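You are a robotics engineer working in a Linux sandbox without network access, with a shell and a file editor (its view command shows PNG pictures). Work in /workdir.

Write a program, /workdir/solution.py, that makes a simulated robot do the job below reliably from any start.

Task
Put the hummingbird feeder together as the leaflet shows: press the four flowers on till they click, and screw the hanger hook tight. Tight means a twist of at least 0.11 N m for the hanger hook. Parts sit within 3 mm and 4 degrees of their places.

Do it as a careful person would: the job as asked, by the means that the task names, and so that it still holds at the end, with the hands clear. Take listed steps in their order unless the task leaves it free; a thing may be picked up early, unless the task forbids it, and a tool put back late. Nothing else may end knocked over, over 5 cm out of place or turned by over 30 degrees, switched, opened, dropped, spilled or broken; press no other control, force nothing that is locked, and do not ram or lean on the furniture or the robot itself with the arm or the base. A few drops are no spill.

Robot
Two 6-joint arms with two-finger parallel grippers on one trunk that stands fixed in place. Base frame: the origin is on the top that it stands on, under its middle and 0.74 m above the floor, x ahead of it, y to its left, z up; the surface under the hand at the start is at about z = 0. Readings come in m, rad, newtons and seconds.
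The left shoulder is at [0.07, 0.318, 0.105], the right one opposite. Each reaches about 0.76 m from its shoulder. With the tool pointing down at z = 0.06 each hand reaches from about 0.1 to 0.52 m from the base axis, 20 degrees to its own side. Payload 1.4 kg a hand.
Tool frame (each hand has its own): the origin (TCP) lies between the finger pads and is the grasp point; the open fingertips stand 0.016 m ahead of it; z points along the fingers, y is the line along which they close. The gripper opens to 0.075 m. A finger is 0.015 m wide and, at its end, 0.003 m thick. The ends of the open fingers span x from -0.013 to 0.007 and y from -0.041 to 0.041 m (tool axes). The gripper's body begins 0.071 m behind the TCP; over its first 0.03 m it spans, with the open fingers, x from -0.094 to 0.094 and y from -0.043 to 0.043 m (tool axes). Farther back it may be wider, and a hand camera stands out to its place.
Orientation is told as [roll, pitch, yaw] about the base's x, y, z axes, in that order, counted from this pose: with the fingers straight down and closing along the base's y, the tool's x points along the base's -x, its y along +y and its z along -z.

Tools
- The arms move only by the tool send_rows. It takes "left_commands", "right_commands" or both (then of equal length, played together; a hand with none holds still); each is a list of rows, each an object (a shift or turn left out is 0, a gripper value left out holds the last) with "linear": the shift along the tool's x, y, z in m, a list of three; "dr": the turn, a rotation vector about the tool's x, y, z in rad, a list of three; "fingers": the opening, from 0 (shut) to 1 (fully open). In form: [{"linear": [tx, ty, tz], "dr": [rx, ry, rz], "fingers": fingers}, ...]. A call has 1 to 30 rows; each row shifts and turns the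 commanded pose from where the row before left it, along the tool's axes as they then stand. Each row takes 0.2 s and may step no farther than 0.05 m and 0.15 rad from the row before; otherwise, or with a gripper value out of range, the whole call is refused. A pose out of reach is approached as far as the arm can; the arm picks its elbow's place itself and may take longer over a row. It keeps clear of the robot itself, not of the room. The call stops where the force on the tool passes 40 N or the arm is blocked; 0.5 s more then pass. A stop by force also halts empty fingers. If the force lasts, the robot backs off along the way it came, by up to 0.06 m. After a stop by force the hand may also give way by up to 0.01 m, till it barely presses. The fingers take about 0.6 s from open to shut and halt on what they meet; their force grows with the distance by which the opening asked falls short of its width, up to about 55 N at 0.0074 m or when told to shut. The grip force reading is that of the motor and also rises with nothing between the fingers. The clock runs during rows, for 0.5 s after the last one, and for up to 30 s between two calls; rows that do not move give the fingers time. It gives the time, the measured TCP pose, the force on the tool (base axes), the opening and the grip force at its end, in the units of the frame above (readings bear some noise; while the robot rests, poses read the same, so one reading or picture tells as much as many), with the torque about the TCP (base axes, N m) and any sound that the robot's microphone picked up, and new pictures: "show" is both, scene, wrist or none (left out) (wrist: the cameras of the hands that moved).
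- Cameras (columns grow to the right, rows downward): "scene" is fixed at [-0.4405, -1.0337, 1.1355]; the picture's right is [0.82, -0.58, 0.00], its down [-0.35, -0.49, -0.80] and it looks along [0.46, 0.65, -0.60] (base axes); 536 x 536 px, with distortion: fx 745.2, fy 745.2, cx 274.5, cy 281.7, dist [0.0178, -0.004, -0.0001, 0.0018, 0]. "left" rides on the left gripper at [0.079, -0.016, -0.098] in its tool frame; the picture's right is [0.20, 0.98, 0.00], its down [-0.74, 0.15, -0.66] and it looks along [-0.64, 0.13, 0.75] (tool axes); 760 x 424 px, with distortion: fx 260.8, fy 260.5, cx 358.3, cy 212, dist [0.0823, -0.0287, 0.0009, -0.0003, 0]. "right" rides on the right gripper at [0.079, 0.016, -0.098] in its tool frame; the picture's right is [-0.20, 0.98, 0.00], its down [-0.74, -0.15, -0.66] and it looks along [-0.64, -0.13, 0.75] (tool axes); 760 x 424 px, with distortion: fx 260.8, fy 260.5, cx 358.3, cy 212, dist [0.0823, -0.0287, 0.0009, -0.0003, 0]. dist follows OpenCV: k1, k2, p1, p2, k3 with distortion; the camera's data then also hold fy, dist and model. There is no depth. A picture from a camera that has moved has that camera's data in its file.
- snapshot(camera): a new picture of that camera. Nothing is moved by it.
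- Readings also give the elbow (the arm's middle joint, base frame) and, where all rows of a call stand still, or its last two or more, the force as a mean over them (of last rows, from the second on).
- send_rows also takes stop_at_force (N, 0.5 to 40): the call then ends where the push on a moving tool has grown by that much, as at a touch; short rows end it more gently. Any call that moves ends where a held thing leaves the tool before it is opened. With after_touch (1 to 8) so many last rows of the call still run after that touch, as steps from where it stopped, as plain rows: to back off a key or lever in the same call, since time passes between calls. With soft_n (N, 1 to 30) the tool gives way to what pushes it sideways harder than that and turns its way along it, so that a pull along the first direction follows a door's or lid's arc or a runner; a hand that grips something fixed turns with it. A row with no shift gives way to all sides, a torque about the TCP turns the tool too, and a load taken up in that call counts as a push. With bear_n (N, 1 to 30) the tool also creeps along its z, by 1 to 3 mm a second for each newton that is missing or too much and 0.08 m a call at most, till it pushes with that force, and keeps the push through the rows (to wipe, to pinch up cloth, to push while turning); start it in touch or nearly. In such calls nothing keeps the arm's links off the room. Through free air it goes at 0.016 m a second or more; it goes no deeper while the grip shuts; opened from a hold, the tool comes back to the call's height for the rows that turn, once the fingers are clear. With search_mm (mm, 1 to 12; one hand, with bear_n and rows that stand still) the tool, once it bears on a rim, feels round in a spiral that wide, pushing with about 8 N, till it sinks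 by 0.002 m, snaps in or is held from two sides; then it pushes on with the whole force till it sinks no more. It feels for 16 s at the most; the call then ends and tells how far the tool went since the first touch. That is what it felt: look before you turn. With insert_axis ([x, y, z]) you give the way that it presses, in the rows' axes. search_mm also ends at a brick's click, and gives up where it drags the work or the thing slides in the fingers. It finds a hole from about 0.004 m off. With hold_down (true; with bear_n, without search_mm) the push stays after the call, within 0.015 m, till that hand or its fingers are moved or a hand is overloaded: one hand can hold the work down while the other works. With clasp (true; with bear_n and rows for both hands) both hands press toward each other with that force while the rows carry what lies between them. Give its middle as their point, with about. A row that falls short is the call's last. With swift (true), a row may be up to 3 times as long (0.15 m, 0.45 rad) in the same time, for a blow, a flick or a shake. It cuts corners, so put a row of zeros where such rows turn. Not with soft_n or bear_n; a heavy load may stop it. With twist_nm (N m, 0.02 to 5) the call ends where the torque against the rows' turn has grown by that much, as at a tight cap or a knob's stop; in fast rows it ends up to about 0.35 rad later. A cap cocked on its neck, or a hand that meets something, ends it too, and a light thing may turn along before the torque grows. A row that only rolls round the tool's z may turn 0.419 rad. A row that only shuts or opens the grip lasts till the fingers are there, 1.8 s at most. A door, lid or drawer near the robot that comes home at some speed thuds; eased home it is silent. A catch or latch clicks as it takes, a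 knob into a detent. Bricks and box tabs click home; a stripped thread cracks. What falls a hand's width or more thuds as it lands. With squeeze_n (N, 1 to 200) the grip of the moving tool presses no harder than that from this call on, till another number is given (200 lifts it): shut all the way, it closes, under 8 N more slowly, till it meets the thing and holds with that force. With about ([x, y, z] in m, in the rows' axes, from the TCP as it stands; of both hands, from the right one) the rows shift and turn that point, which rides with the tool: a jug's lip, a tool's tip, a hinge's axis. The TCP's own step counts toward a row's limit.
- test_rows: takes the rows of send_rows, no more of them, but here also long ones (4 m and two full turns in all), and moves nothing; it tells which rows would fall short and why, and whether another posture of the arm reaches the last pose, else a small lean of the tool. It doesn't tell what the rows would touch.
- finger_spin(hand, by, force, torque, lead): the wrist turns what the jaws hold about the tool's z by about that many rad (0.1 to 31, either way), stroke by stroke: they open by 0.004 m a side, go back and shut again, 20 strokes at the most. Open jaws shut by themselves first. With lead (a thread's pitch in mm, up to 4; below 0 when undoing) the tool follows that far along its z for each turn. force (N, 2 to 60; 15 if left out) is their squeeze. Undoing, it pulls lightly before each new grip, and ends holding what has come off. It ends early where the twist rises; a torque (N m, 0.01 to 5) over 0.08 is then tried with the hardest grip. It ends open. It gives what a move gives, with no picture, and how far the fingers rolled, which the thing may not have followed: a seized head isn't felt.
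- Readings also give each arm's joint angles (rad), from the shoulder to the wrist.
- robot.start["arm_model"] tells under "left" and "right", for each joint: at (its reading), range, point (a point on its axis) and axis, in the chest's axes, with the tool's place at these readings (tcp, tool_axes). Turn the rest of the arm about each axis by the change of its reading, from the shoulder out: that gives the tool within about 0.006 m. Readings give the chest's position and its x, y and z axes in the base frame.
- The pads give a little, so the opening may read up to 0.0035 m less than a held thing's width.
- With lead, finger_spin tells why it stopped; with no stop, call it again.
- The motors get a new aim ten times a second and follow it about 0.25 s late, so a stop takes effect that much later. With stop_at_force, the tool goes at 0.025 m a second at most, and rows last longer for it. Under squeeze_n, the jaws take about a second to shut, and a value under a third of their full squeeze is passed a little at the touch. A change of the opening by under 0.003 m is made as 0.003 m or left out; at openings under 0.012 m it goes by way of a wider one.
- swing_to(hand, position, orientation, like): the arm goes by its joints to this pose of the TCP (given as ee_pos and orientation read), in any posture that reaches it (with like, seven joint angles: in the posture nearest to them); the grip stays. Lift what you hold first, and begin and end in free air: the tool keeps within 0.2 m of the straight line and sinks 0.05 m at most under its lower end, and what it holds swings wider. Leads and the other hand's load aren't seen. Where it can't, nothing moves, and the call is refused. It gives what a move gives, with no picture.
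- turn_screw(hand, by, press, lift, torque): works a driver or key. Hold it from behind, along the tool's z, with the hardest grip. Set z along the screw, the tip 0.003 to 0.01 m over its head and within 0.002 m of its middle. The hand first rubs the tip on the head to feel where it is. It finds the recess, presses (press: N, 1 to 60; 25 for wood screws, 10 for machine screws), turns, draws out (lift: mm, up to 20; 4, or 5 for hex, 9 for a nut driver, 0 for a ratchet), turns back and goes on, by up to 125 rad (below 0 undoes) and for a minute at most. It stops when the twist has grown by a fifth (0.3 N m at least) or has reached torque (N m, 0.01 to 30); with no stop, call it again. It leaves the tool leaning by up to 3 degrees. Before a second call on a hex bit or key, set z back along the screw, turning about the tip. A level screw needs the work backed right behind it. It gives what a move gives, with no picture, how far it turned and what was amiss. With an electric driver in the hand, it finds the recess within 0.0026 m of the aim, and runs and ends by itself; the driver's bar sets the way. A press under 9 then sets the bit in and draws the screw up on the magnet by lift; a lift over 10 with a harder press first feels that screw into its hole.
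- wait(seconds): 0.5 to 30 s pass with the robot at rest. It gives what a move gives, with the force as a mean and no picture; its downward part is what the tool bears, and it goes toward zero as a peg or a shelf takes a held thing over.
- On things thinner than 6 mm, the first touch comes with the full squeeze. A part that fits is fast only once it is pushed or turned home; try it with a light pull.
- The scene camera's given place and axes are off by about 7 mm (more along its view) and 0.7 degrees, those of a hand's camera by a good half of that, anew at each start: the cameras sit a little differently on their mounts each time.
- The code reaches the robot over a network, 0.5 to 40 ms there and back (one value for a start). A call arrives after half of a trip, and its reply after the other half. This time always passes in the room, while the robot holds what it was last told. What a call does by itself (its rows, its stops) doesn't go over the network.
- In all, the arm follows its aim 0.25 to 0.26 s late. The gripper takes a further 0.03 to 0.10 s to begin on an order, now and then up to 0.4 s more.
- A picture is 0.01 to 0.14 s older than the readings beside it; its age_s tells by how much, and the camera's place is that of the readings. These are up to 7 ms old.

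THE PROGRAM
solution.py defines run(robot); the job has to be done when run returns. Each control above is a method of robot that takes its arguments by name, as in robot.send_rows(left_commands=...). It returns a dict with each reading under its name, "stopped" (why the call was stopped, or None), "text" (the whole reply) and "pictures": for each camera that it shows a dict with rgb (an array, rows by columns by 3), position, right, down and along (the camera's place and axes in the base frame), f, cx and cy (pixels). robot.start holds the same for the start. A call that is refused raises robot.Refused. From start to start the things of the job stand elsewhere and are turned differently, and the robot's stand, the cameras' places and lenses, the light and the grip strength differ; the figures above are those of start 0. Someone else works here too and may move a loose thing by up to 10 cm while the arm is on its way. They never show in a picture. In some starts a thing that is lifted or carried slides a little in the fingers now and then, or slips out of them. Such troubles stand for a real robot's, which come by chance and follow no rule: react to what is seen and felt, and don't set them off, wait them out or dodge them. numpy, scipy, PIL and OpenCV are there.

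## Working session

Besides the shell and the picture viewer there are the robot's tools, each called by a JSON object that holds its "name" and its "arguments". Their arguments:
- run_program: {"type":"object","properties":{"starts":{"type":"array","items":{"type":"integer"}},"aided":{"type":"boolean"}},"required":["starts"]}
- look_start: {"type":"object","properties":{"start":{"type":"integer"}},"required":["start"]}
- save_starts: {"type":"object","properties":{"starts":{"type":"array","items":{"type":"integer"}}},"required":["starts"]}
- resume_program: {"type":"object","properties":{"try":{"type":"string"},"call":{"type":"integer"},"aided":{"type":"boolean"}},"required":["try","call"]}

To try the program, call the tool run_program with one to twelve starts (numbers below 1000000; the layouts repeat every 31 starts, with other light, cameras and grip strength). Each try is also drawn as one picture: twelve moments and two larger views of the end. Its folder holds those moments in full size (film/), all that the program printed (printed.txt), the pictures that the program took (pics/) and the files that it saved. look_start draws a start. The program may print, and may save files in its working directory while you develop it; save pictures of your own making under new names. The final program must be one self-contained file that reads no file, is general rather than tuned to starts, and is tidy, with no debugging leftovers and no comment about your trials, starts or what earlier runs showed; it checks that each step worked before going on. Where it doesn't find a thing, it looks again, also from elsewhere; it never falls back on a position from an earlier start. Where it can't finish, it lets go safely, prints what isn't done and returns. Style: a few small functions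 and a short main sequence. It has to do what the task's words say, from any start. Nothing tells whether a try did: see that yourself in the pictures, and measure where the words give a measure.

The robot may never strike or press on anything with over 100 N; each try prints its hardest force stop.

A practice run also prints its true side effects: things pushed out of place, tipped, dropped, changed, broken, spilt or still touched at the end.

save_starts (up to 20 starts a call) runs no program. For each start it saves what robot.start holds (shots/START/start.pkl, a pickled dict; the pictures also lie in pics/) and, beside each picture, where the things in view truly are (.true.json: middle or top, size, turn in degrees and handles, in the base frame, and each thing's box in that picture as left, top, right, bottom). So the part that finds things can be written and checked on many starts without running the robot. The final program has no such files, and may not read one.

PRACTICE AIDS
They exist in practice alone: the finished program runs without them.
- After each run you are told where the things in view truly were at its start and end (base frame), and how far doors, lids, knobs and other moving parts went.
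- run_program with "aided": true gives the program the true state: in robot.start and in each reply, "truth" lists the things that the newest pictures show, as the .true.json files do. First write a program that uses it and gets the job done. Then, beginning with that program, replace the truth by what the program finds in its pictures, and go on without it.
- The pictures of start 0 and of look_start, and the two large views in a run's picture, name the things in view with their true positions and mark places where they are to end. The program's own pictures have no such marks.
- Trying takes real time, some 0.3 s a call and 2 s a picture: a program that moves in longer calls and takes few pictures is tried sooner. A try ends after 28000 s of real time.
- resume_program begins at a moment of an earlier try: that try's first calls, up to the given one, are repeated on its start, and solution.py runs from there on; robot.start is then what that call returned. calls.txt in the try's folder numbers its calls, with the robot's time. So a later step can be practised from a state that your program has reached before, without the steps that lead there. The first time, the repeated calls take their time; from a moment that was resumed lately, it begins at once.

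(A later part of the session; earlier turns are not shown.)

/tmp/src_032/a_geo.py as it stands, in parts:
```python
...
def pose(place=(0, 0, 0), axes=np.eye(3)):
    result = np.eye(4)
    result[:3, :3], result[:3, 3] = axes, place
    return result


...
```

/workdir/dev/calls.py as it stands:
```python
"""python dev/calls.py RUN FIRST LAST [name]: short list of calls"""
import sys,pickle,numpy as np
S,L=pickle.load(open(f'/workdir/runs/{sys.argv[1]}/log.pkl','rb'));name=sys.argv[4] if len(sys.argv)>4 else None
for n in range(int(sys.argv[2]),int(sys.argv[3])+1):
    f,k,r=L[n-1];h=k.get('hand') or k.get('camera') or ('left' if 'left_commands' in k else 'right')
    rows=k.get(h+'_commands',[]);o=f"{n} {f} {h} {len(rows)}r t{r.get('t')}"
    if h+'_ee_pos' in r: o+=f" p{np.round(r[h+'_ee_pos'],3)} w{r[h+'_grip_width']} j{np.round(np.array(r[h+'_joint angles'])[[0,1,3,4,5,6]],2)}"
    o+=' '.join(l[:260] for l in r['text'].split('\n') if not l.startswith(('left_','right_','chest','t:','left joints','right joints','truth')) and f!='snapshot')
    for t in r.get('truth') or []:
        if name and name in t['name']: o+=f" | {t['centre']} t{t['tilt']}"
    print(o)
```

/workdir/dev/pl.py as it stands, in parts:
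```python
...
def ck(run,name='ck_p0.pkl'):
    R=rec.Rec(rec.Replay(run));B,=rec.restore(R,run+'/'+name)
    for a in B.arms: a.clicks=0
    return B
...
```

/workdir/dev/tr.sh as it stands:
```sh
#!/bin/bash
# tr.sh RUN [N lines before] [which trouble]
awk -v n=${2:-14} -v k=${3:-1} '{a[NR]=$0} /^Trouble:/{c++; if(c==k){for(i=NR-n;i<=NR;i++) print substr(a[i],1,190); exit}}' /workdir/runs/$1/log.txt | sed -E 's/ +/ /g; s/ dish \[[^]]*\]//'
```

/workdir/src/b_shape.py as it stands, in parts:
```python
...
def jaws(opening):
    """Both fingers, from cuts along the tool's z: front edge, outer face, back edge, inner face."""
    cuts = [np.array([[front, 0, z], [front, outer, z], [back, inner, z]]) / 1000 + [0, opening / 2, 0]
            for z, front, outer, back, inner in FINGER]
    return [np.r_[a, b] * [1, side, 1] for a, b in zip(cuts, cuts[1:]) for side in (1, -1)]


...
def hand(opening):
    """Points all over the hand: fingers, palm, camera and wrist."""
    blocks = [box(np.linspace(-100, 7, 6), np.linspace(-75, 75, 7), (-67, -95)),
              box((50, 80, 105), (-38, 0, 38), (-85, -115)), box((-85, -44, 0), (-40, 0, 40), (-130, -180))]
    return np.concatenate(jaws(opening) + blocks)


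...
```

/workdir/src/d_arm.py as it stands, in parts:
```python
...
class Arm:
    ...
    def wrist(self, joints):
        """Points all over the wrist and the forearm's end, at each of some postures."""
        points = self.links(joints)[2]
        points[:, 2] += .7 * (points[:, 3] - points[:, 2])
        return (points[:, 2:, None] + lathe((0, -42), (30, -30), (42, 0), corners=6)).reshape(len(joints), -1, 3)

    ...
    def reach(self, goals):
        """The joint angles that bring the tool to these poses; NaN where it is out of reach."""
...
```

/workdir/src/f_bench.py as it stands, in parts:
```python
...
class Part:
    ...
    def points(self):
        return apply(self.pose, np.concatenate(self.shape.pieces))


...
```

View /workdir/dev/a.png

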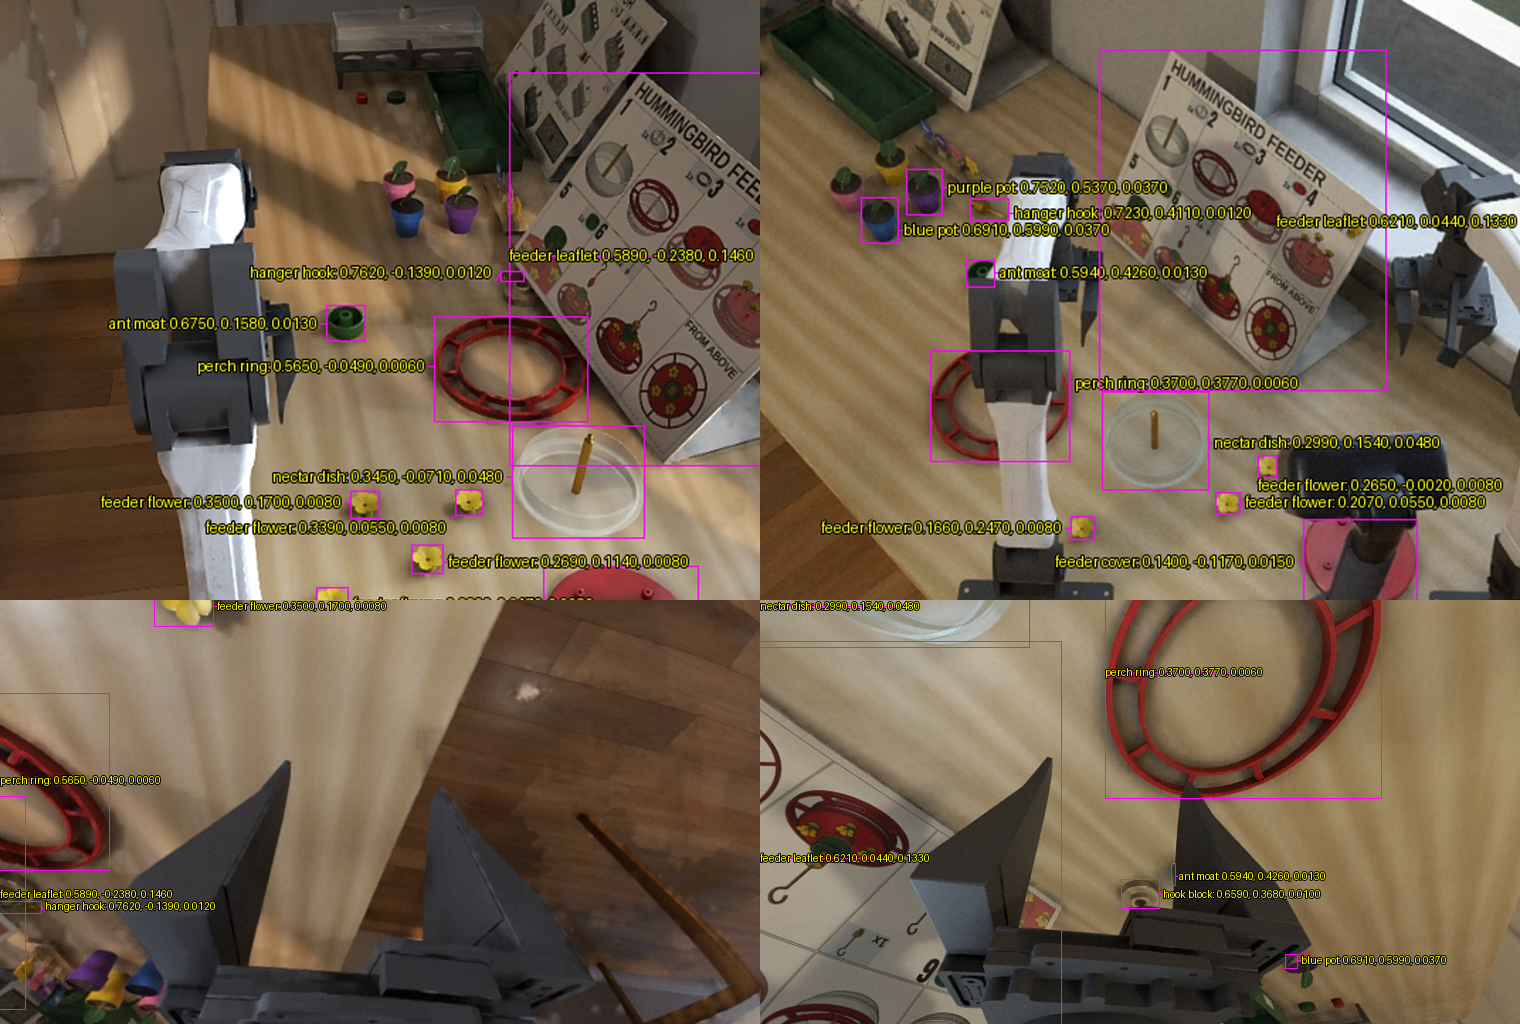

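```bash
cd /workdir; python - <<'E'
import sys;sys.path.insert(0,'/workdir/dev')
from pl import *
B=ck('runs/032_start85');a=B.arms[0]
print(a.points.round(3),a.end.round(3))
# max radius for tool orientations: lean outward L, roll about tool z R
for L in (30,40,45,50,55,60,65,70):
  o=''
  for R in (0,30,45,60,75,90,105):
    axes=DOWN@rot((0,-rad(L),0))@rot((0,0,rad(R)))
    rs=np.arange(.5,.8,.005)
    best=None
    P=hand(.02);low=(P@axes[2]);f=(np.concatenate(jaws(.02))@axes[2]).min()
    z=.002-f
    T=np.array([pose(a.base+[r,0,z],axes) for r in rs]);J=a.reach(T);ok=np.isfinite(J[:,0])&(J[:,2]>.3)
    o+=f" R{R}: {rs[ok].max() if ok.any() else 0:.3f}/{(z+low.min())*1e3:3.0f}/{(a.wrist(J[ok][-1:])[0][:,2].min()*1e3 if ok.any() else 0):3.0f}"
  print(L,o)
E
ls runs/024_start12/*.pkl; tail -5 runs/024_start12/log.txt | cut -c1-200; ls runs/008_start12/pics | head -80 | grep png | tr '\n' ' '
```

```text
[[0.06  0.3   0.064]
 [0.08  0.3   0.105]
 [0.19  0.298 0.345]
 [0.442 0.296 0.36 ]
 [0.481 0.295 0.285]
 [0.441 0.295 0.25 ]] [[-1.    -0.01  -0.012  0.395]
 [-0.009  1.    -0.02   0.292]
 [ 0.012 -0.02  -1.     0.12 ]
 [ 0.     0.     0.     1.   ]]
30  R0: 0.595/  2/112 R30: 0.600/  2/112 R45: 0.610/  2/109 R60: 0.615/  2/106 R75: 0.630/  2/100 R90: 0.640/  2/ 95 R105: 0.650/  2/ 89
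40  R0: 0.640/  2/104 R30: 0.645/  2/104 R45: 0.650/  2/101 R60: 0.660/  2/ 96 R75: 0.665/  2/ 90 R90: 0.675/  2/ 82 R105: 0.685/  2/ 75
45  R0: 0.665/  2/ 99 R30: 0.665/  2/ 99 R45: 0.670/  2/ 95 R60: 0.680/  2/ 90 R75: 0.685/  2/ 83 R90: 0.695/  2/ 75 R105: 0.700/ -1/ 66
50  R0: 0.680/ -9/ 92 R30: 0.685/ -8/ 92 R45: 0.690/ -0/ 89 R60: 0.695/  2/ 83 R75: 0.705/  2/ 75 R90: 0.710/  2/ 66 R105: 0.715/-11/ 57
55  R0: 0.700/-21/ 85 R30: 0.705/-20/ 85 R45: 0.705/-12/ 81 R60: 0.710/  1/ 75 R75: 0.720/  0/ 66 R90: 0.725/ -2/ 57 R105: 0.725/-22/ 47
60  R0: 0.715/-33/ 77 R30: 0.720/-32/ 77 R45: 0.720/-23/ 72 R60: 0.725/ -9/ 66 R75: 0.735/ -9/ 57 R90: 0.740/-11/ 47 R105: 0.735/-32/ 36
65  R0: 0.730/-45/ 68 R30: 0.735/-44/ 68 R45: 0.735/-35/ 63 R60: 0.740/-20/ 56 R75: 0.745/-18/ 47 R90: 0.750/-20/ 36 R105: 0.745/-42/ 25
70  R0: 0.745/-56/ 58 R30: 0.745/-56/ 58 R45: 0.750/-46/ 53 R60: 0.750/-31/ 45 R75: 0.755/-26/ 36 R90: 0.760/-28/ 25 R105: 0.750/-52/ 13
runs/024_start12/ck_p0.pkl
runs/024_start12/ck_p1.pkl
runs/024_start12/ck_p2.pkl
runs/024_start12/ck_p3.pkl
runs/024_start12/ck_trouble.pkl
runs/024_start12/fits.pkl
runs/024_start12/log.pkl
    arm, seat = offer(bench, part)
                ~~~~~^^^^^^^^^^^^^
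  File "/tmp/core_21818.py", line 1258, in offer
    raise Trouble(f'the {part.shape.name} does not go on')
core.Trouble: the feeder flower does not go on
000_left.png 000_right.png 000_scene.png 005_left.png 007_left.png 009_left.png 012_left.png 015_left.png 017_left.png 019_left.png 022_left.png 028_right.png 030_right.png 032_right.png 035_right.png 038_right.png 040_right.png 042_right.png 045_right.png 
```

{"name": "run_program", "arguments": {"starts": [107,78,79,81,84,87,90,91,92,74,86,97], "aided": true}}

```text
start 107: the program ran to its end; ended at 1557 s after 976 calls; force stops 0; side effects: none; picture: runs/035_start107/film.png
truly, at the start (base frame, m): nectar dish middle [0.381, 0.235, 0.048], turned 32.0 degrees; perch ring middle [0.361, 0.466, 0.006], turned -91.0 degrees; feeder cover middle [0.483, -0.032, 0.015], turned 7.0 degrees; ant moat middle [0.272, 0.676, 0.013], turned -145.0 degrees; feeder flower middle [0.309, 0.081, 0.008], turned -1.0 degrees; feeder flower middle [0.155, -0.161, 0.008], turned 15.0 degrees; feeder flower middle [0.135, 0.17, 0.008], turned -179.0 degrees; feeder flower middle [0.217, 0.265, 0.008], turned 2.0 degrees; hanger hook middle [0.181, 0.588, 0.009], turned 88.0 degrees; feeder leaflet middle [0.613, 0.316, 0.133], turned -89.0 degrees; hook block middle [0.395, 0.615, 0.01], turned -90.0 degrees
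truly, at the end (base frame, m): nectar dish middle [0.356, 0.236, 0.048], turned 6.0 degrees; perch ring middle [0.356, 0.236, 0.024], turned -163.0 degrees; feeder cover middle [0.357, 0.236, 0.05], turned 95.0 degrees; ant moat middle [0.357, 0.236, 0.077], turned 101.0 degrees; feeder flower middle [0.394, 0.205, 0.054], turned 11.0 degrees; feeder flower middle [0.388, 0.273, 0.054], turned 67.0 degrees; feeder flower middle [0.326, 0.199, 0.054], turned -117.0 degrees; feeder flower middle [0.32, 0.266, 0.054], turned -78.0 degrees; hanger hook middle [0.356, 0.236, 0.149], turned -76.0 degrees; hook block middle [0.395, 0.615, 0.01], turned -90.0 degrees; feeder leaflet middle [0.613, 0.316, 0.133], turned -89.0 degrees
truly, parts that move: side window handle turns from 0 (shut) to 90 (open) degrees: 0 at the start, 0 to 0 on the way, 0 at the end
p0@125 p1@163 <the left arm was stopped: stopped in row 5 (left hand): the h> trouble@217 p1@345 p2@391 p3@430 p4@477 p5@515 p6@554 p7@593 <the left arm was stopped: stopped in row 5 (left hand): the h> trouble@609 p7@737 p8@843 | The feeder is put together.

start 78: the program ran to its end; ended at 1225 s after 865 calls; force stops 0; side effects: none; picture: runs/035_start78/film.png
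truly, at the start (base frame, m): nectar dish middle [0.42, 0.151, 0.048], turned 77.0 degrees; perch ring middle [0.342, 0.399, 0.006], turned 144.0 degrees; feeder cover middle [0.17, -0.069, 0.015], turned -24.0 degrees; ant moat middle [0.537, 0.314, 0.013], turned 138.0 degrees; feeder flower middle [0.236, 0.079, 0.008], turned 167.0 degrees; feeder flower middle [0.304, -0.021, 0.008], turned -147.0 degrees; feeder flower middle [0.21, 0.231, 0.008], turned -39.0 degrees; feeder flower middle [0.039, 0.103, 0.008], turned 61.0 degrees; hanger hook middle [0.555, 0.489, 0.009], turned -61.0 degrees; hook block middle [0.643, 0.368, 0.01], turned -135.0 degrees; feeder leaflet middle [0.643, 0.051, 0.133], turned -137.0 degrees; side window handle middle [0.414, -0.405, 0.537], turned to 0.0 degrees (shut 0.0, open 90.0); blue pot middle [0.691, 0.599, 0.037], turned -135.0 degrees; purple pot middle [0.752, 0.537, 0.037], turned -135.0 degrees
truly, at the end (base frame, m): nectar dish middle [0.411, 0.168, 0.048], turned 74.0 degrees; perch ring middle [0.411, 0.168, 0.024], turned 104.0 degrees; feeder cover middle [0.412, 0.168, 0.05], turned 41.0 degrees; ant moat middle [0.412, 0.168, 0.077], turned 107.0 degrees; feeder flower middle [0.364, 0.172, 0.054], turned -138.0 degrees; feeder flower middle [0.416, 0.216, 0.054], turned -177.0 degrees; feeder flower middle [0.408, 0.12, 0.054], turned -132.0 degrees; feeder flower middle [0.46, 0.165, 0.054], turned 87.0 degrees; hanger hook middle [0.411, 0.168, 0.149], turned 153.0 degrees; side window handle middle [0.414, -0.405, 0.537], turned to 0.0 degrees (shut 0.0, open 90.0)
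truly, parts that move: side window handle turns from 0 (shut) to 90 (open) degrees: 0 at the start, 0 to 0 on the way, 0 at the end; side window casement turns from 0 (shut) to 80 (open) degrees: 0 at the start, 0 to 0 on the way, 0 at the end
p0@67 p1@102 p2@141 p3@196 p4@275 p5@313 p6@381 p7@419 <the left arm was stopped: stopped in row 4 (left hand): the h> trouble@455 p7@525 <the left arm was stopped: stopped in row 5 (left hand): the h> trouble@558 p7@627 p8@744 | The feeder is put together.

start 79: the program ran to its end; ended at 1348 s after 898 calls; force stops 0; side effects: none; picture: runs/035_start79/film.png
truly, at the start (base frame, m): nectar dish middle [0.38, -0.289, 0.048], turned 32.0 degrees; perch ring middle [0.34, -0.058, 0.006], turned -93.0 degrees; feeder cover middle [0.191, -0.664, 0.015], turned -152.0 degrees; ant moat middle [0.28, 0.172, 0.013], turned -107.0 degrees; feeder flower middle [0.242, -0.238, 0.008], turned 143.0 degrees; feeder flower middle [0.227, -0.488, 0.008], turned -66.0 degrees; feeder flower middle [0.227, -0.388, 0.008], turned 174.0 degrees; hanger hook middle [0.211, -0.12, 0.009], turned -109.0 degrees; yellow plant label middle [0.441, 0.3, 0.03], turned -90.0 degrees; purple pot middle [0.352, 0.312, 0.037], turned -90.0 degrees; pink plant label middle [0.439, 0.34, 0.03], turned -90.0 degrees; purple plant label middle [0.439, 0.38, 0.03], turned -90.0 degrees; label stand middle [0.44, 0.36, 0.011], turned -90.0 degrees; yellow pot middle [0.352, 0.4, 0.037], turned -90.0 degrees; blue plant label middle [0.439, 0.42, 0.03], turned -90.0 degrees; blue pot middle [0.265, 0.312, 0.037], turned -90.0 degrees
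truly, at the end (base frame, m): nectar dish middle [0.378, -0.301, 0.048], turned 19.0 degrees; perch ring middle [0.378, -0.301, 0.024], turned -121.0 degrees; feeder cover middle [0.378, -0.301, 0.05], turned -88.0 degrees; ant moat middle [0.378, -0.301, 0.077], turned 158.0 degrees; feeder flower middle [0.343, -0.268, 0.054], turned 104.0 degrees; feeder flower middle [0.411, -0.266, 0.054], turned 38.0 degrees; feeder flower middle [0.346, -0.336, 0.054], turned 23.0 degrees; feeder flower middle [0.413, -0.334, 0.054], turned -151.0 degrees; hanger hook middle [0.378, -0.301, 0.149], turned 156.0 degrees; blue pot middle [0.265, 0.312, 0.037], turned -90.0 degrees; pink pot middle [0.265, 0.4, 0.037], turned -90.0 degrees; purple pot middle [0.352, 0.312, 0.037], turned -90.0 degrees; yellow pot middle [0.352, 0.4, 0.037], turned -90.0 degrees; pink plant label middle [0.439, 0.34, 0.03], turned -90.0 degrees; purple plant label middle [0.439, 0.38, 0.03], turned -90.0 degrees; yellow plant label middle [0.441, 0.3, 0.03], turned -90.0 degrees
p0@65 p1@129 p2@171 p3@210 p4@250 <the right arm was stopped: out of reach.> trouble@287 p4@355 p5@392 <the left arm was stopped: out of reach.> trouble@408 p5@475 <the feeder flower is out of reach.> trouble@496 p5@567 p6@649 p7@688 p8@778 | The feeder is put together.

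start 81: the program ran to its end; ended at 920 s after 613 calls; force stops 0; side effects: none; picture: runs/035_start81/film.png
truly, at the start (base frame, m): nectar dish middle [0.194, 0.149, 0.048], turned 85.0 degrees; perch ring middle [0.379, 0.41, 0.006], turned -89.0 degrees; feeder cover middle [0.454, -0.119, 0.015], turned 73.0 degrees; ant moat middle [0.159, 0.388, 0.013], turned 134.0 degrees; feeder flower middle [0.348, 0.022, 0.008], turned -154.0 degrees; feeder flower middle [0.281, -0.059, 0.008], turned 85.0 degrees; feeder flower middle [0.212, -0.07, 0.008], turned -36.0 degrees; feeder flower middle [0.404, 0.193, 0.008], turned -87.0 degrees; hanger hook middle [0.385, 0.37, 0.014], turned 111.0 degrees; feeder leaflet middle [0.614, 0.225, 0.133], turned -89.0 degrees; hook block middle [0.395, 0.565, 0.01], turned -90.0 degrees
truly, at the end (base frame, m): nectar dish middle [0.187, 0.167, 0.048], turned 67.0 degrees; perch ring middle [0.187, 0.168, 0.024], turned 148.0 degrees; feeder cover middle [0.187, 0.168, 0.05], turned 109.0 degrees; ant moat middle [0.188, 0.168, 0.077], turned -33.0 degrees; feeder flower middle [0.23, 0.147, 0.054], turned -123.0 degrees; feeder flower middle [0.209, 0.211, 0.054], turned 10.0 degrees; feeder flower middle [0.144, 0.189, 0.054], turned -12.0 degrees; feeder flower middle [0.166, 0.125, 0.054], turned 156.0 degrees; hanger hook middle [0.187, 0.167, 0.149], turned 81.0 degrees; hook block middle [0.395, 0.565, 0.01], turned -90.0 degrees; feeder leaflet middle [0.614, 0.225, 0.133], turned -89.0 degrees
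p0@68 p1@131 p2@174 p3@216 p4@253 p5@298 p6@336 p7@376 p8@484 | The feeder is put together.

start 84: the program ran to its end; ended at 919 s after 608 calls; force stops 0; side effects: none; picture: runs/035_start84/film.png
truly, at the start (base frame, m): nectar dish middle [0.365, 0.145, 0.048], turned 175.0 degrees; perch ring middle [0.224, 0.385, 0.006], turned 87.0 degrees; feeder cover middle [0.408, -0.159, 0.015], turned -41.0 degrees; ant moat middle [0.415, 0.394, 0.013], turned -25.0 degrees; feeder flower middle [0.264, -0.137, 0.008], turned -132.0 degrees; feeder flower middle [0.132, 0.112, 0.008], turned 96.0 degrees; feeder flower middle [0.297, -0.004, 0.008], turned 39.0 degrees; hanger hook middle [0.524, 0.512, 0.009], turned 97.0 degrees; feeder leaflet middle [0.597, 0.211, 0.133], turned -93.0 degrees; hook block middle [0.435, 0.532, 0.01], turned -79.0 degrees; yellow plant label middle [0.441, 0.7, 0.03], turned -90.0 degrees; purple pot middle [0.352, 0.712, 0.037], turned -90.0 degrees
truly, at the end (base frame, m): nectar dish middle [0.341, 0.164, 0.048], turned 134.0 degrees; perch ring middle [0.34, 0.165, 0.024], turned -52.0 degrees; feeder cover middle [0.341, 0.164, 0.05], turned 33.0 degrees; ant moat middle [0.341, 0.164, 0.077], turned -141.0 degrees; feeder flower middle [0.331, 0.117, 0.054], turned -167.0 degrees; feeder flower middle [0.35, 0.211, 0.054], turned -124.0 degrees; feeder flower middle [0.387, 0.154, 0.054], turned 138.0 degrees; feeder flower middle [0.294, 0.174, 0.054], turned 21.0 degrees; hanger hook middle [0.341, 0.164, 0.149], turned -109.0 degrees; hook block middle [0.435, 0.532, 0.01], turned -79.0 degrees; feeder leaflet middle [0.597, 0.211, 0.133], turned -93.0 degrees; blue pot middle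 [0.265, 0.712, 0.037], turned -90.0 degrees; purple pot middle [0.352, 0.712, 0.037], turned -90.0 degrees
p0@63 p1@99 p2@174 p3@216 p4@253 p5@292 p6@333 p7@369 p8@473 | The feeder is put together.

start 87: the program ran to its end; ended at 1135 s after 756 calls; force stops 0; side effects: none; picture: runs/035_start87/film.png
truly, at the start (base frame, m): nectar dish middle [0.363, 0.215, 0.048], turned -81.0 degrees; perch ring middle [0.227, 0.45, 0.006], turned 1.0 degrees; feeder cover middle [0.468, 0.005, 0.015], turned -76.0 degrees; ant moat middle [0.56, 0.614, 0.013], turned -74.0 degrees; feeder flower middle [0.136, 0.09, 0.008], turned 0.0 degrees; feeder flower middle [0.205, 0.232, 0.008], turned 95.0 degrees; feeder flower middle [0.307, -0.05, 0.008], turned 140.0 degrees; feeder flower middle [0.132, -0.024, 0.008], turned 14.0 degrees; hanger hook middle [0.219, 0.606, 0.011], turned 90.0 degrees; feeder leaflet middle [0.584, 0.33, 0.133], turned -91.0 degrees; hook block middle [0.395, 0.615, 0.01], turned -90.0 degrees
truly, at the end (base frame, m): perch ring middle [0.311, 0.171, 0.024], turned 63.0 degrees; feeder cover middle [0.31, 0.17, 0.05], turned 54.0 degrees; ant moat middle [0.311, 0.17, 0.077], turned -2.0 degrees; feeder flower middle [0.302, 0.218, 0.054], turned 178.0 degrees; feeder flower middle [0.318, 0.123, 0.054], turned -179.0 degrees; feeder flower middle [0.358, 0.178, 0.054], turned -155.0 degrees; feeder flower middle [0.263, 0.162, 0.054], turned -92.0 degrees; hanger hook middle [0.31, 0.171, 0.149], turned 46.0 degrees; feeder leaflet middle [0.584, 0.33, 0.133], turned -91.0 degrees; hook block middle [0.395, 0.615, 0.01], turned -90.0 degrees
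p0@69 p1@133 p2@198 p3@237 p4@287 p5@325 p6@364 p7@433 p8@559 <the left arm was stopped: out of reach.> trouble@582 p8@650 | The feeder is put together.

start 90: the program ran to its end; ended at 1260 s after 844 calls; force stops 0; side effects: none; picture: runs/035_start90/film.png
truly, at the start (base frame, m): nectar dish middle [0.385, -0.332, 0.048], turned 74.0 degrees; perch ring middle [0.326, -0.043, 0.006], turned -98.0 degrees; feeder cover middle [0.119, -0.499, 0.015], turned -24.0 degrees; feeder flower middle [0.335, -0.488, 0.008], turned -132.0 degrees; feeder flower middle [0.134, -0.238, 0.008], turned -83.0 degrees; feeder flower middle [0.164, -0.647, 0.008], turned 98.0 degrees; feeder flower middle [0.262, -0.364, 0.008], turned 89.0 degrees; hanger hook middle [0.218, 0.086, 0.009], turned 56.0 degrees; yellow plant label middle [0.441, 0.3, 0.03], turned -90.0 degrees; purple pot middle [0.352, 0.312, 0.037], turned -90.0 degrees; pink plant label middle [0.439, 0.34, 0.03], turned -90.0 degrees; purple plant label middle [0.439, 0.38, 0.03], turned -90.0 degrees; label stand middle [0.44, 0.36, 0.011], turned -90.0 degrees; yellow pot middle [0.352, 0.4, 0.037], turned -90.0 degrees; blue plant label middle [0.439, 0.42, 0.03], turned -90.0 degrees; blue pot middle [0.265, 0.312, 0.037], turned -90.0 degrees
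truly, at the end (base frame, m): nectar dish middle [0.365, -0.302, 0.048], turned 36.0 degrees; perch ring middle [0.364, -0.302, 0.024], turned -157.0 degrees; feeder cover middle [0.364, -0.302, 0.05], turned 8.0 degrees; ant moat middle [0.365, -0.302, 0.077], turned 82.0 degrees; feeder flower middle [0.403, -0.331, 0.054], turned -106.0 degrees; feeder flower middle [0.393, -0.263, 0.054], turned 76.0 degrees; feeder flower middle [0.335, -0.34, 0.054], turned 63.0 degrees; feeder flower middle [0.326, -0.272, 0.054], turned 53.0 degrees; hanger hook middle [0.365, -0.302, 0.149], turned 149.0 degrees; pink pot middle [0.265, 0.4, 0.037], turned -90.0 degrees; blue pot middle [0.265, 0.312, 0.037], turned -90.0 degrees; yellow pot middle [0.352, 0.4, 0.037], turned -90.0 degrees; purple pot middle [0.352, 0.312, 0.037], turned -90.0 degrees; purple plant label middle [0.439, 0.38, 0.03], turned -90.0 degrees; pink plant label middle [0.439, 0.34, 0.03], turned -90.0 degrees; blue plant label middle [0.439, 0.42, 0.03], turned -90.0 degrees
p0@65 p1@123 p2@162 p3@201 p4@239 <the right arm was stopped: out of reach.> trouble@250 <the right arm was stopped: out of reach.> trouble@254 p4@324 <the right arm was stopped: out of reach.> trouble@344 p4@412 p5@518 p6@559 p7@630 p8@721 | The feeder is put together.

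start 91: the program ran to its end; ended at 1938 s after 1213 calls; force stops 0; side effects: none; picture: runs/035_start91/film.png
truly, at the start (base frame, m): nectar dish middle [0.307, -0.22, 0.048], turned 62.0 degrees; perch ring middle [0.308, 0.002, 0.006], turned -87.0 degrees; feeder cover middle [0.411, -0.469, 0.015], turned 3.0 degrees; ant moat middle [0.065, -0.089, 0.013], turned -171.0 degrees; feeder flower middle [0.148, -0.248, 0.008], turned -89.0 degrees; feeder flower middle [0.174, -0.451, 0.008], turned 106.0 degrees; feeder flower middle [0.103, -0.536, 0.008], turned 165.0 degrees; feeder flower middle [0.294, -0.484, 0.008], turned 34.0 degrees; hanger hook middle [0.367, 0.19, 0.011], turned -42.0 degrees; yellow plant label middle [0.391, 0.35, 0.03], turned -90.0 degrees; pink plant label middle [0.389, 0.39, 0.03], turned -90.0 degrees; purple pot middle [0.302, 0.362, 0.037], turned -90.0 degrees; hook block middle [0.416, 0.186, 0.01], turned -102.0 degrees; purple plant label middle [0.389, 0.43, 0.03], turned -90.0 degrees; label stand middle [0.39, 0.41, 0.011], turned -90.0 degrees; blue plant label middle [0.389, 0.47, 0.03], turned -90.0 degrees
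truly, at the end (base frame, m): nectar dish middle [0.307, -0.22, 0.048], turned 62.0 degrees; perch ring middle [0.306, -0.22, 0.024], turned -72.0 degrees; feeder cover middle [0.307, -0.22, 0.05], turned 34.0 degrees; ant moat middle [-0.007, -0.094, 0.013], turned -175.0 degrees; feeder flower middle [0.26, -0.211, 0.054], turned -107.0 degrees; feeder flower middle [0.297, -0.267, 0.054], turned -133.0 degrees; feeder flower middle [0.354, -0.229, 0.054], turned 21.0 degrees; hanger hook middle [0.367, 0.19, 0.011], turned -42.0 degrees; blue pot middle [0.215, 0.362, 0.037], turned -90.0 degrees; purple pot middle [0.302, 0.362, 0.037], turned -90.0 degrees; pink pot middle [0.215, 0.45, 0.037], turned -90.0 degrees; yellow pot middle [0.302, 0.45, 0.037], turned -90.0 degrees; yellow plant label middle [0.391, 0.35, 0.03], turned -90.0 degrees; pink plant label middle [0.389, 0.39, 0.03], turned -90.0 degrees; purple plant label middle [0.389, 0.43, 0.03], turned -90.0 degrees; blue plant label middle [0.389, 0.47, 0.03], turned -90.0 degrees
p0@126 p1@164 p2@208 <the left arm was stopped: out of reach.> trouble@240 p2@372 <the feeder flower is not where it was.> trouble@398 p2@525 p3@609 p4@647 p5@696 <the feeder flower is not where it was.> trouble@717 p5@848 <the feeder flower is not where it was.> trouble@921 p5@1043 <the feeder flower is not where it was.> trouble@1063 p5@1191 <the feeder flower is not where it was.> trouble@1210 | Not done: fitting the feeder flower, fitting the ant moat, fitting the hanger hook, screwing the hook tight

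start 92: the program ran to its end; ended at 849 s after 575 calls; force stops 0; side effects: none; picture: runs/035_start92/film.png
truly, at the start (base frame, m): nectar dish middle [0.343, 0.205, 0.048], turned -108.0 degrees; perch ring middle [0.307, 0.438, 0.006], turned -85.0 degrees; feeder cover middle [0.464, -0.05, 0.015], turned -47.0 degrees; ant moat middle [0.531, 0.594, 0.013], turned -49.0 degrees; feeder flower middle [0.196, 0.193, 0.008], turned -145.0 degrees; feeder flower middle [0.49, 0.269, 0.008], turned 21.0 degrees; feeder flower middle [0.057, 0.074, 0.008], turned 5.0 degrees; feeder flower middle [0.071, -0.091, 0.008], turned -56.0 degrees; hanger hook middle [0.428, 0.686, 0.011], turned -73.0 degrees; blue pot middle [0.265, 0.812, 0.037], turned -90.0 degrees; hook block middle [0.395, 0.615, 0.01], turned -90.0 degrees; purple pot middle [0.352, 0.812, 0.037], turned -90.0 degrees; pink pot middle [0.265, 0.9, 0.037], turned -90.0 degrees; yellow plant label middle [0.441, 0.8, 0.03], turned -90.0 degrees; yellow pot middle [0.352, 0.9, 0.037], turned -90.0 degrees; pink plant label middle [0.439, 0.84, 0.03], turned -90.0 degrees
truly, at the end (base frame, m): nectar dish middle [0.339, 0.206, 0.048], turned -118.0 degrees; perch ring middle [0.34, 0.207, 0.024], turned -145.0 degrees; feeder cover middle [0.34, 0.206, 0.05], turned -16.0 degrees; ant moat middle [0.339, 0.206, 0.077], turned -114.0 degrees; feeder flower middle [0.316, 0.248, 0.054], turned 150.0 degrees; feeder flower middle [0.363, 0.164, 0.054], turned -27.0 degrees; feeder flower middle [0.298, 0.182, 0.054], turned 166.0 degrees; feeder flower middle [0.382, 0.229, 0.054], turned -21.0 degrees; hanger hook middle [0.339, 0.206, 0.149], turned -36.0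 degrees; hook block middle [0.395, 0.615, 0.01], turned -90.0 degrees; feeder leaflet middle [0.621, 0.295, 0.133], turned -90.0 degrees
p0@67 p1@103 p2@155 p3@197 p4@235 p5@301 p6@342 p7@378 p8@456 | The feeder is put together.

start 74: the program ran to its end; ended at 1033 s after 709 calls; force stops 0; side effects: none; picture: runs/035_start74/film.png
truly, at the start (base frame, m): nectar dish middle [0.299, 0.154, 0.048], turned -147.0 degrees; perch ring middle [0.37, 0.377, 0.006], turned -136.0 degrees; feeder cover middle [0.14, -0.117, 0.015], turned -110.0 degrees; ant moat middle [0.594, 0.426, 0.013], turned 94.0 degrees; feeder flower middle [0.166, 0.247, 0.008], turned 76.0 degrees; feeder flower middle [0.265, -0.002, 0.008], turned 88.0 degrees; feeder flower middle [0.207, 0.055, 0.008], turned 28.0 degrees; feeder flower middle [0.011, 0.101, 0.008], turned 30.0 degrees; hanger hook middle [0.723, 0.411, 0.012], turned -30.0 degrees; hook block middle [0.659, 0.368, 0.01], turned -129.0 degrees; feeder leaflet middle [0.621, 0.044, 0.133], turned -139.0 degrees; blue pot middle [0.691, 0.599, 0.037], turned -135.0 degrees; purple pot middle [0.752, 0.537, 0.037], turned -135.0 degrees
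truly, at the end (base frame, m): nectar dish middle [0.282, 0.171, 0.048], turned -131.0 degrees; perch ring middle [0.282, 0.17, 0.024], turned -153.0 degrees; feeder cover middle [0.282, 0.171, 0.05], turned -104.0 degrees; ant moat middle [0.282, 0.171, 0.077], turned 75.0 degrees; feeder flower middle [0.241, 0.146, 0.054], turned -91.0 degrees; feeder flower middle [0.323, 0.195, 0.054], turned 164.0 degrees; feeder flower middle [0.258, 0.212, 0.054], turned -72.0 degrees; feeder flower middle [0.307, 0.129, 0.054], turned 48.0 degrees; hanger hook middle [0.282, 0.171, 0.149], turned -33.0 degrees; side window handle middle [0.414, -0.405, 0.537], turned to 0.0 degrees (shut 0.0, open 90.0)
truly, parts that move: side window handle turns from 0 (shut) to 90 (open) degrees: 0 at the start, 0 to 0 on the way, 0 at the end; side window casement turns from 0 (shut) to 80 (open) degrees: 0 at the start, 0 to 0 on the way, 0 at the end
p0@64 p1@99 p2@138 p3@179 p4@216 p5@255 p6@295 p7@336 p8@593 | The feeder is put together.

start 86: the program ran to its end; ended at 859 s after 524 calls; force stops 4, the hardest at 59 N; side effects: none; picture: runs/035_start86/film.png
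truly, at the start (base frame, m): nectar dish middle [0.345, -0.071, 0.048], turned -91.0 degrees; perch ring middle [0.565, -0.049, 0.006], turned -176.0 degrees; feeder cover middle [0.167, -0.059, 0.015], turned 173.0 degrees; ant moat middle [0.675, 0.158, 0.013], turned 139.0 degrees; feeder flower middle [0.35, 0.17, 0.008], turned -47.0 degrees; feeder flower middle [0.23, 0.217, 0.008], turned -68.0 degrees; feeder flower middle [0.269, 0.114, 0.008], turned 175.0 degrees; feeder flower middle [0.339, 0.055, 0.008], turned 30.0 degrees; hanger hook middle [0.762, -0.139, 0.012], turned -169.0 degrees; feeder leaflet middle [0.589, -0.238, 0.146], turned -168.0 degrees
truly, at the end (base frame, m): nectar dish middle [0.345, -0.071, 0.048], turned -91.0 degrees; perch ring middle [0.565, -0.049, 0.006], turned -176.0 degrees; feeder cover middle [0.167, -0.059, 0.015], turned 173.0 degrees; ant moat middle [0.675, 0.158, 0.013], turned 139.0 degrees; feeder flower middle [0.35, 0.17, 0.008], turned -47.0 degrees; feeder flower middle [0.23, 0.217, 0.008], turned -68.0 degrees; feeder flower middle [0.269, 0.114, 0.008], turned 175.0 degrees; feeder flower middle [0.339, 0.055, 0.008], turned 30.0 degrees; hanger hook middle [0.762, -0.139, 0.012], turned -169.0 degrees; feeder leaflet middle [0.589, -0.238, 0.146], turned -168.0 degrees
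truly, parts that move: side window handle turns from 0 (shut) to 90 (open) degrees: 0 at the start, 0 to 0 on the way, 0 at the end
<the right arm was stopped: stopped in row 7 (right hand): the> trouble@127 <the right arm was stopped: stopped in row 7 (right hand): the> trouble@258 <the right arm was stopped: stopped in row 7 (right hand): the> trouble@386 <the right arm was stopped: stopped in row 7 (right hand): the> trouble@521 | Not done: fitting the perch ring, fitting the feeder cover, fitting the feeder flower, fitting the feeder flower, fitting the feeder flower, fitting t

start 97: the program ran to its end; ended at 871 s after 575 calls; force stops 0; side effects: none; picture: runs/035_start97/film.png
truly, at the start (base frame, m): nectar dish middle [0.303, -0.23, 0.048], turned 95.0 degrees; perch ring middle [0.306, 0.016, 0.006], turned 176.0 degrees; feeder cover middle [0.366, -0.455, 0.015], turned 51.0 degrees; ant moat middle [-0.009, -0.161, 0.013], turned 14.0 degrees; feeder flower middle [0.22, -0.368, 0.008], turned -153.0 degrees; feeder flower middle [0.11, -0.116, 0.008], turned 95.0 degrees; feeder flower middle [0.265, -0.655, 0.008], turned -78.0 degrees; feeder flower middle [0.144, -0.475, 0.008], turned 130.0 degrees; hanger hook middle [0.129, 0.126, 0.009], turned 172.0 degrees; yellow plant label middle [0.391, 0.35, 0.03], turned -90.0 degrees; pink plant label middle [0.389, 0.39, 0.03], turned -90.0 degrees; purple pot middle [0.302, 0.362, 0.037], turned -90.0 degrees; purple plant label middle [0.389, 0.43, 0.03], turned -90.0 degrees; label stand middle [0.39, 0.41, 0.011], turned -90.0 degrees; hook block middle [0.345, 0.165, 0.01], turned -90.0 degrees; blue plant label middle [0.389, 0.47, 0.03], turned -90.0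 degrees
truly, at the end (base frame, m): nectar dish middle [0.285, -0.246, 0.048], turned 76.0 degrees; perch ring middle [0.284, -0.246, 0.024], turned 85.0 degrees; feeder cover middle [0.286, -0.245, 0.05], turned 69.0 degrees; ant moat middle [0.285, -0.245, 0.077], turned -167.0 degrees; feeder flower middle [0.242, -0.265, 0.054], turned -144.0 degrees; feeder flower middle [0.33, -0.226, 0.054], turned -46.0 degrees; feeder flower middle [0.266, -0.201, 0.054], turned -39.0 degrees; feeder flower middle [0.305, -0.289, 0.054], turned 148.0 degrees; hanger hook middle [0.285, -0.246, 0.149], turned 160.0 degrees; blue pot middle [0.215, 0.362, 0.037], turned -90.0 degrees; purple pot middle [0.302, 0.362, 0.037], turned -90.0 degrees; pink pot middle [0.215, 0.45, 0.037], turned -90.0 degrees; yellow pot middle [0.302, 0.45, 0.037], turned -90.0 degrees; yellow plant label middle [0.391, 0.35, 0.03], turned -90.0 degrees; pink plant label middle [0.389, 0.39, 0.03], turned -90.0 degrees; purple plant label middle [0.389, 0.43, 0.03], turned -90.0 degrees
p0@64 p1@102 p2@146 p3@186 p4@226 p5@265 p6@305 p7@346 p8@452 | The feeder is put together.
```

```bash
cd /workdir; f(){ sed -E 's/ +/ /g; s/ dish \[[^]]*\]//' | cut -c1-130; }; awk '/checkpoint p7/{c++} /checkpoint p8/{exit} c>=1' runs/035_start74/log.txt | grep -v "down [0-9]\|^found\|vantage" | f | head -60
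```

```text
== checkpoint p7 call 336 t 451 cpu 42 real 775
 awkward 0.0
 take hanger hook left cost 27.79 pitch 50 [-0.17 1.01 0.92 0.28 1.61 0.08] 0.055
 spot hanger hook 0.73 0.73 [ 3.8 4.1 -8. ]
 [349 471s] shut e[5.4 2.8 3.1] 1.5d f[-1 -1 2] w0.0 | true z -12 tilt 95
 take hanger hook left cost 21.42 pitch 50 [-0.16 1.06 0.83 0.33 1.66 0.12] 0.055
 spot hanger hook 0.06 0.24 [ 5.2 2.5 -0.2]
 spot hanger hook 0.91 0.91 [10.3 2.4 0.6]
 take hanger hook left cost 20.79 pitch 50 [-0.21 1.08 0.8 0.34 1.48 -0.03] 0.055
 spot hanger hook 0.92 0.92 [-1.1 -1.3 -0.8]
 [380 502s] shut e[ 2.7 3.4 -1.8] 0.9d f[-7 0 0] w2.8 | true z -10 tilt 96
 held 0.85 [ -3.9 2.3 0.4 -447.5 -37.6 419.6]
 held 0.82 [ -0.8 -1.5 1.1 -23.6 -0.2 68.4]
 [392 521s] down -3 e[-1.2 -1.5 -0.4] 0.7d f[-2 0 3] w2.5 | true z 1 tilt 93
 take hanger hook left cost 0.22 pitch 35 [-0.34 -0.32 2.57 0.26 1.41 -0.18] 0.024
 spot hanger hook 0.7 0.7 [ -4.3 -3.8 -12.2]
 [407 539s] shut e[0.6 1. 2.7] 0.5d f[0 1 3] w2.5 | true z -11 tilt 97
 held 0.88 [ -0.8 1.3 -0.4 -15.2 12.2 13.2]
 held 0.86 [ 1.2 0.1 0.6 -2.1 19.4 -0.9]
 [420 561s] down -3 e[0.4 0.7 0.9] 0.3d f[0 0 4] w2.5 | true z 0 tilt 0
 take hanger hook left cost 0.57 pitch 20 [-0.21 -0.05 1.97 0.89 1.75 0.61] 0.045
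 spot hanger hook 0.92 0.92 [-1.6 3.1 -2.1]
 [435 581s] shut e[-1.2 0.4 -2. ] 0.2d f[-1 -1 3] w3.2 | true z 0 tilt 0
 held 0.46 [ 3.7 0.4 0.5 -27.8 -14. -75.6]
 held 0.63 [ 8.2 -0.7 1.5 24.3 -12.8 74.7]
 spot feeder 0.71 0.71 [-0.6 -0.7 1.8]
 held 0.68 [ -0. -0.2 0.9 -11.6 -50. -23.2]
 spot feeder 0.81 0.81 [0. 0.6 1.4]
 held 0.71 [0.1 0.1 0.7 0.9 2.7 8.4]
 spot feeder 0.84 0.84 [ 0. -0.3 -0.6]
 offset [ 0.4 -2.6 109.3]
 held 0.8 [ 0.3 -0.1 0.7 3.7 7.5 2.2]
 spot feeder 0.77 0.77 [ 0.1 -0.7 0.8]
 [455 606s] turned e[0. 0. 0.] 0.0d f[-5 3 -8] w3.2 | true z 92 tilt 4 off [ 9 -12] t0
 held 0.79 [ 0. 0.1 1.3 4.2 12.6 10.3]
 [458 608s] pulled 12.8 rise 0.6 share 0.78 e[ 1.6 -1.4 12.8] 0.3d f[-5 4 -7] w3.2 | true z 105 tilt 4 off [ 11 -13] t0
 held 0.76 [-0.6 0.3 0.5 -5.2 -4.8 -2.9]
 spot feeder 0.82 0.82 [-0.1 0.8 0.5]
 held 0.72 [-0. -0.2 0.8 1.2 0. -4.7]
 spot feeder 0.81 0.81 [-0.2 0.2 -0.3]
 offset [ 1.6 -1. 106.2]
 held 0.84 [ 0.3 -0. 0.7 1.3 11.9 0.7]
 spot feeder 0.78 0.78 [-0.1 -0.9 0.3]
 [469 624s] turned e[0. 0. 0.] 0.0d f[-5 2 -6] w3.2 | true z 92 tilt 2 off [ 5 -11] t0
 held 0.78 [-0.1 0. 0.8 3.2 8.4 4.1]
 [473 628s] pulled 12.3 rise 3.0 share 0.76 e[ 0.3 0.8 12.3] 0.5d f[-4 1 -5] w3.2 | true z 104 tilt 3 off [ 5 -11] t0
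 held 0.76 [-0.4 0.2 0.6 -2.4 -6.8 -0.4]
 spot feeder 0.85 0.85 [-0.4 0.2 0.7]
 [479 639s] down -4 e[ 1.3 -2.1 13.2] 2.7d f[ 1 -2 10] w3.2 | true z 94 tilt 5 off [ 9 -6] t0
 held 0.76 [ 6.6 -0.2 0.2 -2.9 50.8 -15.2]
 spot feeder 0.84 0.84 [-0.4 0.6 -0.3]
 offset [ 2.6 -2.3 100.9]
 held 0.88 [ 0.4 -0.2 0.2 10.8 30.5 14.1]
 spot feeder 0.76 0.76 [ 0.6 -0.6 0.2]
 [486 647s] turned e[0. 0. 0.] 0.0d f[-6 1 -6] w3.2 | true z 94 tilt 5 off [ 4 -12] t0
 held 0.87 [-0.1 0.1 0.6 4.4 13.5 9.4]
 [489 650s] pulled 10.9 rise 0.7 share 0.77 e[-1.7 1.1 10.9] 0.1d f[-5 2 -7] w3.2 | true z 105 tilt 5 off [ 2 -10] t0
 held 0.79 [ 0.3 -0.1 0.3 9.5 2. 19.3]
 spot feeder 0.8 0.8 [-0.2 0.6 0.7]
 [495 660s] down -4 e[-3.6 0.2 8.2] 1.0d f[ 2 -1 9] w3.2 | true z 95 tilt 1 off [2 0] t1
```

```bash
cd /workdir; python dev/calls.py 035_start86 112 128 | cut -c1-250 | grep -v "wait\|snap"; dev/tr.sh 035_start86 12 1 | cut -c1-250; dev/tr.sh 035_start91 22 1; dev/tr.sh 035_start91 12 2
```

```text
112 send_rows right 30r t195.7 p[ 0.24  -0.035  0.319] w0.075 j[ 1.11  0.01  1.09  1.45  1.66 -0.68]
113 send_rows right 13r t198.9 p[ 0.276 -0.023  0.346] w0.075 j[ 1.14  0.01  1.09  1.45  1.79 -1.64]
117 send_rows right 10r t203.4 p[ 0.403 -0.229  0.346] w0.075 j[ 0.43 -0.    1.11  1.44  1.79 -1.67]
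122 send_rows right 9r t208.8 p[ 0.37  -0.467  0.348] w0.075 j[-0.26  0.    1.1   1.44  1.79 -1.65]
126 send_rows right 10r t212.8 p[ 0.318 -0.533  0.351] w0.075 j[-0.53 -0.02  1.11  1.44  1.74 -1.68]stops so far: 1, the hardest at 58 N stopped in row 7 (right hand): the force on the tool passed its limit at 58 N (the readings are from after the st
127 swing_to right 0r t213.6 p[ 0.318 -0.532  0.351] w0.075 j[-0.52 -0.02  1.11  1.44  1.75 -1.68]stops so far: 1, the hardest at 58 N
128 send_rows right 1r t214.3 p[ 0.318 -0.532  0.351] w0.075 j[-0.52 -0.02  1.11  1.44  1.75 -1.68]stops so far: 1, the hardest at 58 N



 nectar
 perch ring [2.2]
 feeder cover [7.98]
found [('dish', 4.3), ('ring', 2.2), ('over', 8.0)]
 feeder flower [6.64, 4.9, 4.72, 3.7]
 ant moat [2.98, 0.07]
 hanger hook [0.19, 0.16, 0.16, 0.05]
found [('dish', 4.3), ('ring', 2.2), ('over', 8.0), ('ower', 6.6), ('ower', 4.9), ('ower', 4.7), ('ower', 3.7), ('moat', 3.0)]
[]
Trouble: the right arm was stopped: stopped in row 7 (right hand): the force on the tool passed its limit at 58 N (the readings are from after the stop); the commanded pose is now the measur
 [199 327s] down 33 e[ 0.1 -0.2 0.5] 0.5d f[ 0 -1 3] w32.4 | true z 69 tilt 1 off [ 0 -1] t0
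 [200 329s] down 24 e[0.4 0.6 0.3] 0.5d f[ 1 -1 2] w32.4 | true z 60 tilt 1 off [0 0] t0
 [201 330s] down 15 e[0.9 0.8 0. ] 0.5d f[ 0 -1 3] w32.4 | true z 50 tilt 1 off [1 0] t0
 [202 331s] down 5 e[-0.8 -0.2 -0. ] 0.3d f[0 0 3] w32.4 | true z 41 tilt 1 off [-1 0] t0
 [203 333s] down -4 e[-1.3 -0.8 3.1] 0.4d f[-2 0 6] w32.4 | true z 35 tilt 0 off [-1 0] t0
 placed feeder cover 0.66 [ 0.1 -0.4 -1.2] tilt [-0. 0.1]
 spot feeder 0.83 0.83 [ 0.2 0.3 -0.1]
 [208 338s] done e[0. 0. 0.] 0.0d f[-1 1 -3] w75.0 | true z 35 tilt 0 off [-1 0] t0
== checkpoint p2 call 208 t 338 cpu 62 real 513
 awkward 0.0
 take feeder flower left cost 2.50 pitch 30 [ 1.33 0.95 0.88 0.97 1.27 -0.62] 0.05
 barred [ 1.33 0.95 0.88 0.97 1.27 -0.62]
 take feeder flower left cost 2.55 pitch 30 [ 1.36 0.87 1.02 0.83 1.39 -0.36] 0.05
 barred [ 1.36 0.87 1.02 0.83 1.39 -0.36]
 take feeder flower left cost 2.62 pitch 40 [ 1.33 0.72 1.36 0.48 1.31 -0.34] 0.05
 barred [ 1.33 0.72 1.36 0.48 1.31 -0.34]
 take feeder flower left cost 2.75 pitch 40 [ 1.3 0.79 1.22 0.64 1.15 -0.6 ] 0.05
 vantage [-0.04 0. 0. ] [-0.9 -0.86 -0.79]
 spot feeder flower 0.29 0.53 [-1.4 -4.7 -2.2]
 spot feeder flower 0.27 0.75 [-1. -5. -1.7]
 spot feeder flower 0.45 0.76 [-1.8 -3.8 -0.6]
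["left hand out of reach, approached as far as the arm can: row 6 (row 6: the arm would meet the robot's body; short by 0.019 m and 0.0 rad)"]
Trouble: the left arm was stopped: out of reach.
 barred [ 1.11 -0.14 2.49 1.08 1.71 -0.55]
 take feeder flower right cost 5.12 pitch -20 [-0.07 -0.23 2.56 1.08 1.34 0.57] 0.05
 barred [-0.07 -0.23 2.56 1.08 1.34 0.57]
 take feeder flower left cost 5.37 pitch 30 [ 1.39 0.85 1.07 0.77 1.53 -0.1 ] 0.05
 barred [ 1.39 0.85 1.07 0.77 1.53 -0.1 ]
 take feeder flower left cost 5.53 pitch 40 [ 1.38 0.69 1.41 0.4 1.51 -0.09] 0.05
 barred [ 1.38 0.69 1.41 0.4 1.51 -0.09]
 take feeder flower left cost 5.77 pitch 40 [ 1.28 0.93 0.95 0.93 1.02 -0.9 ] 0.05
 vantage [-0.04 -0.06 0. ] [-0.85 -0.85 -0.79]
 spot feeder flower 0.35 0.5 [ 0.5 -4.1 -0.9]
 spot feeder flower 0.26 0.48 [-0.1 -4.4 -1.4]
 spot feeder flower 0.43 0.49 [-0.2 -5.6 -0.4]
Trouble: the feeder flower is not where it was.
```

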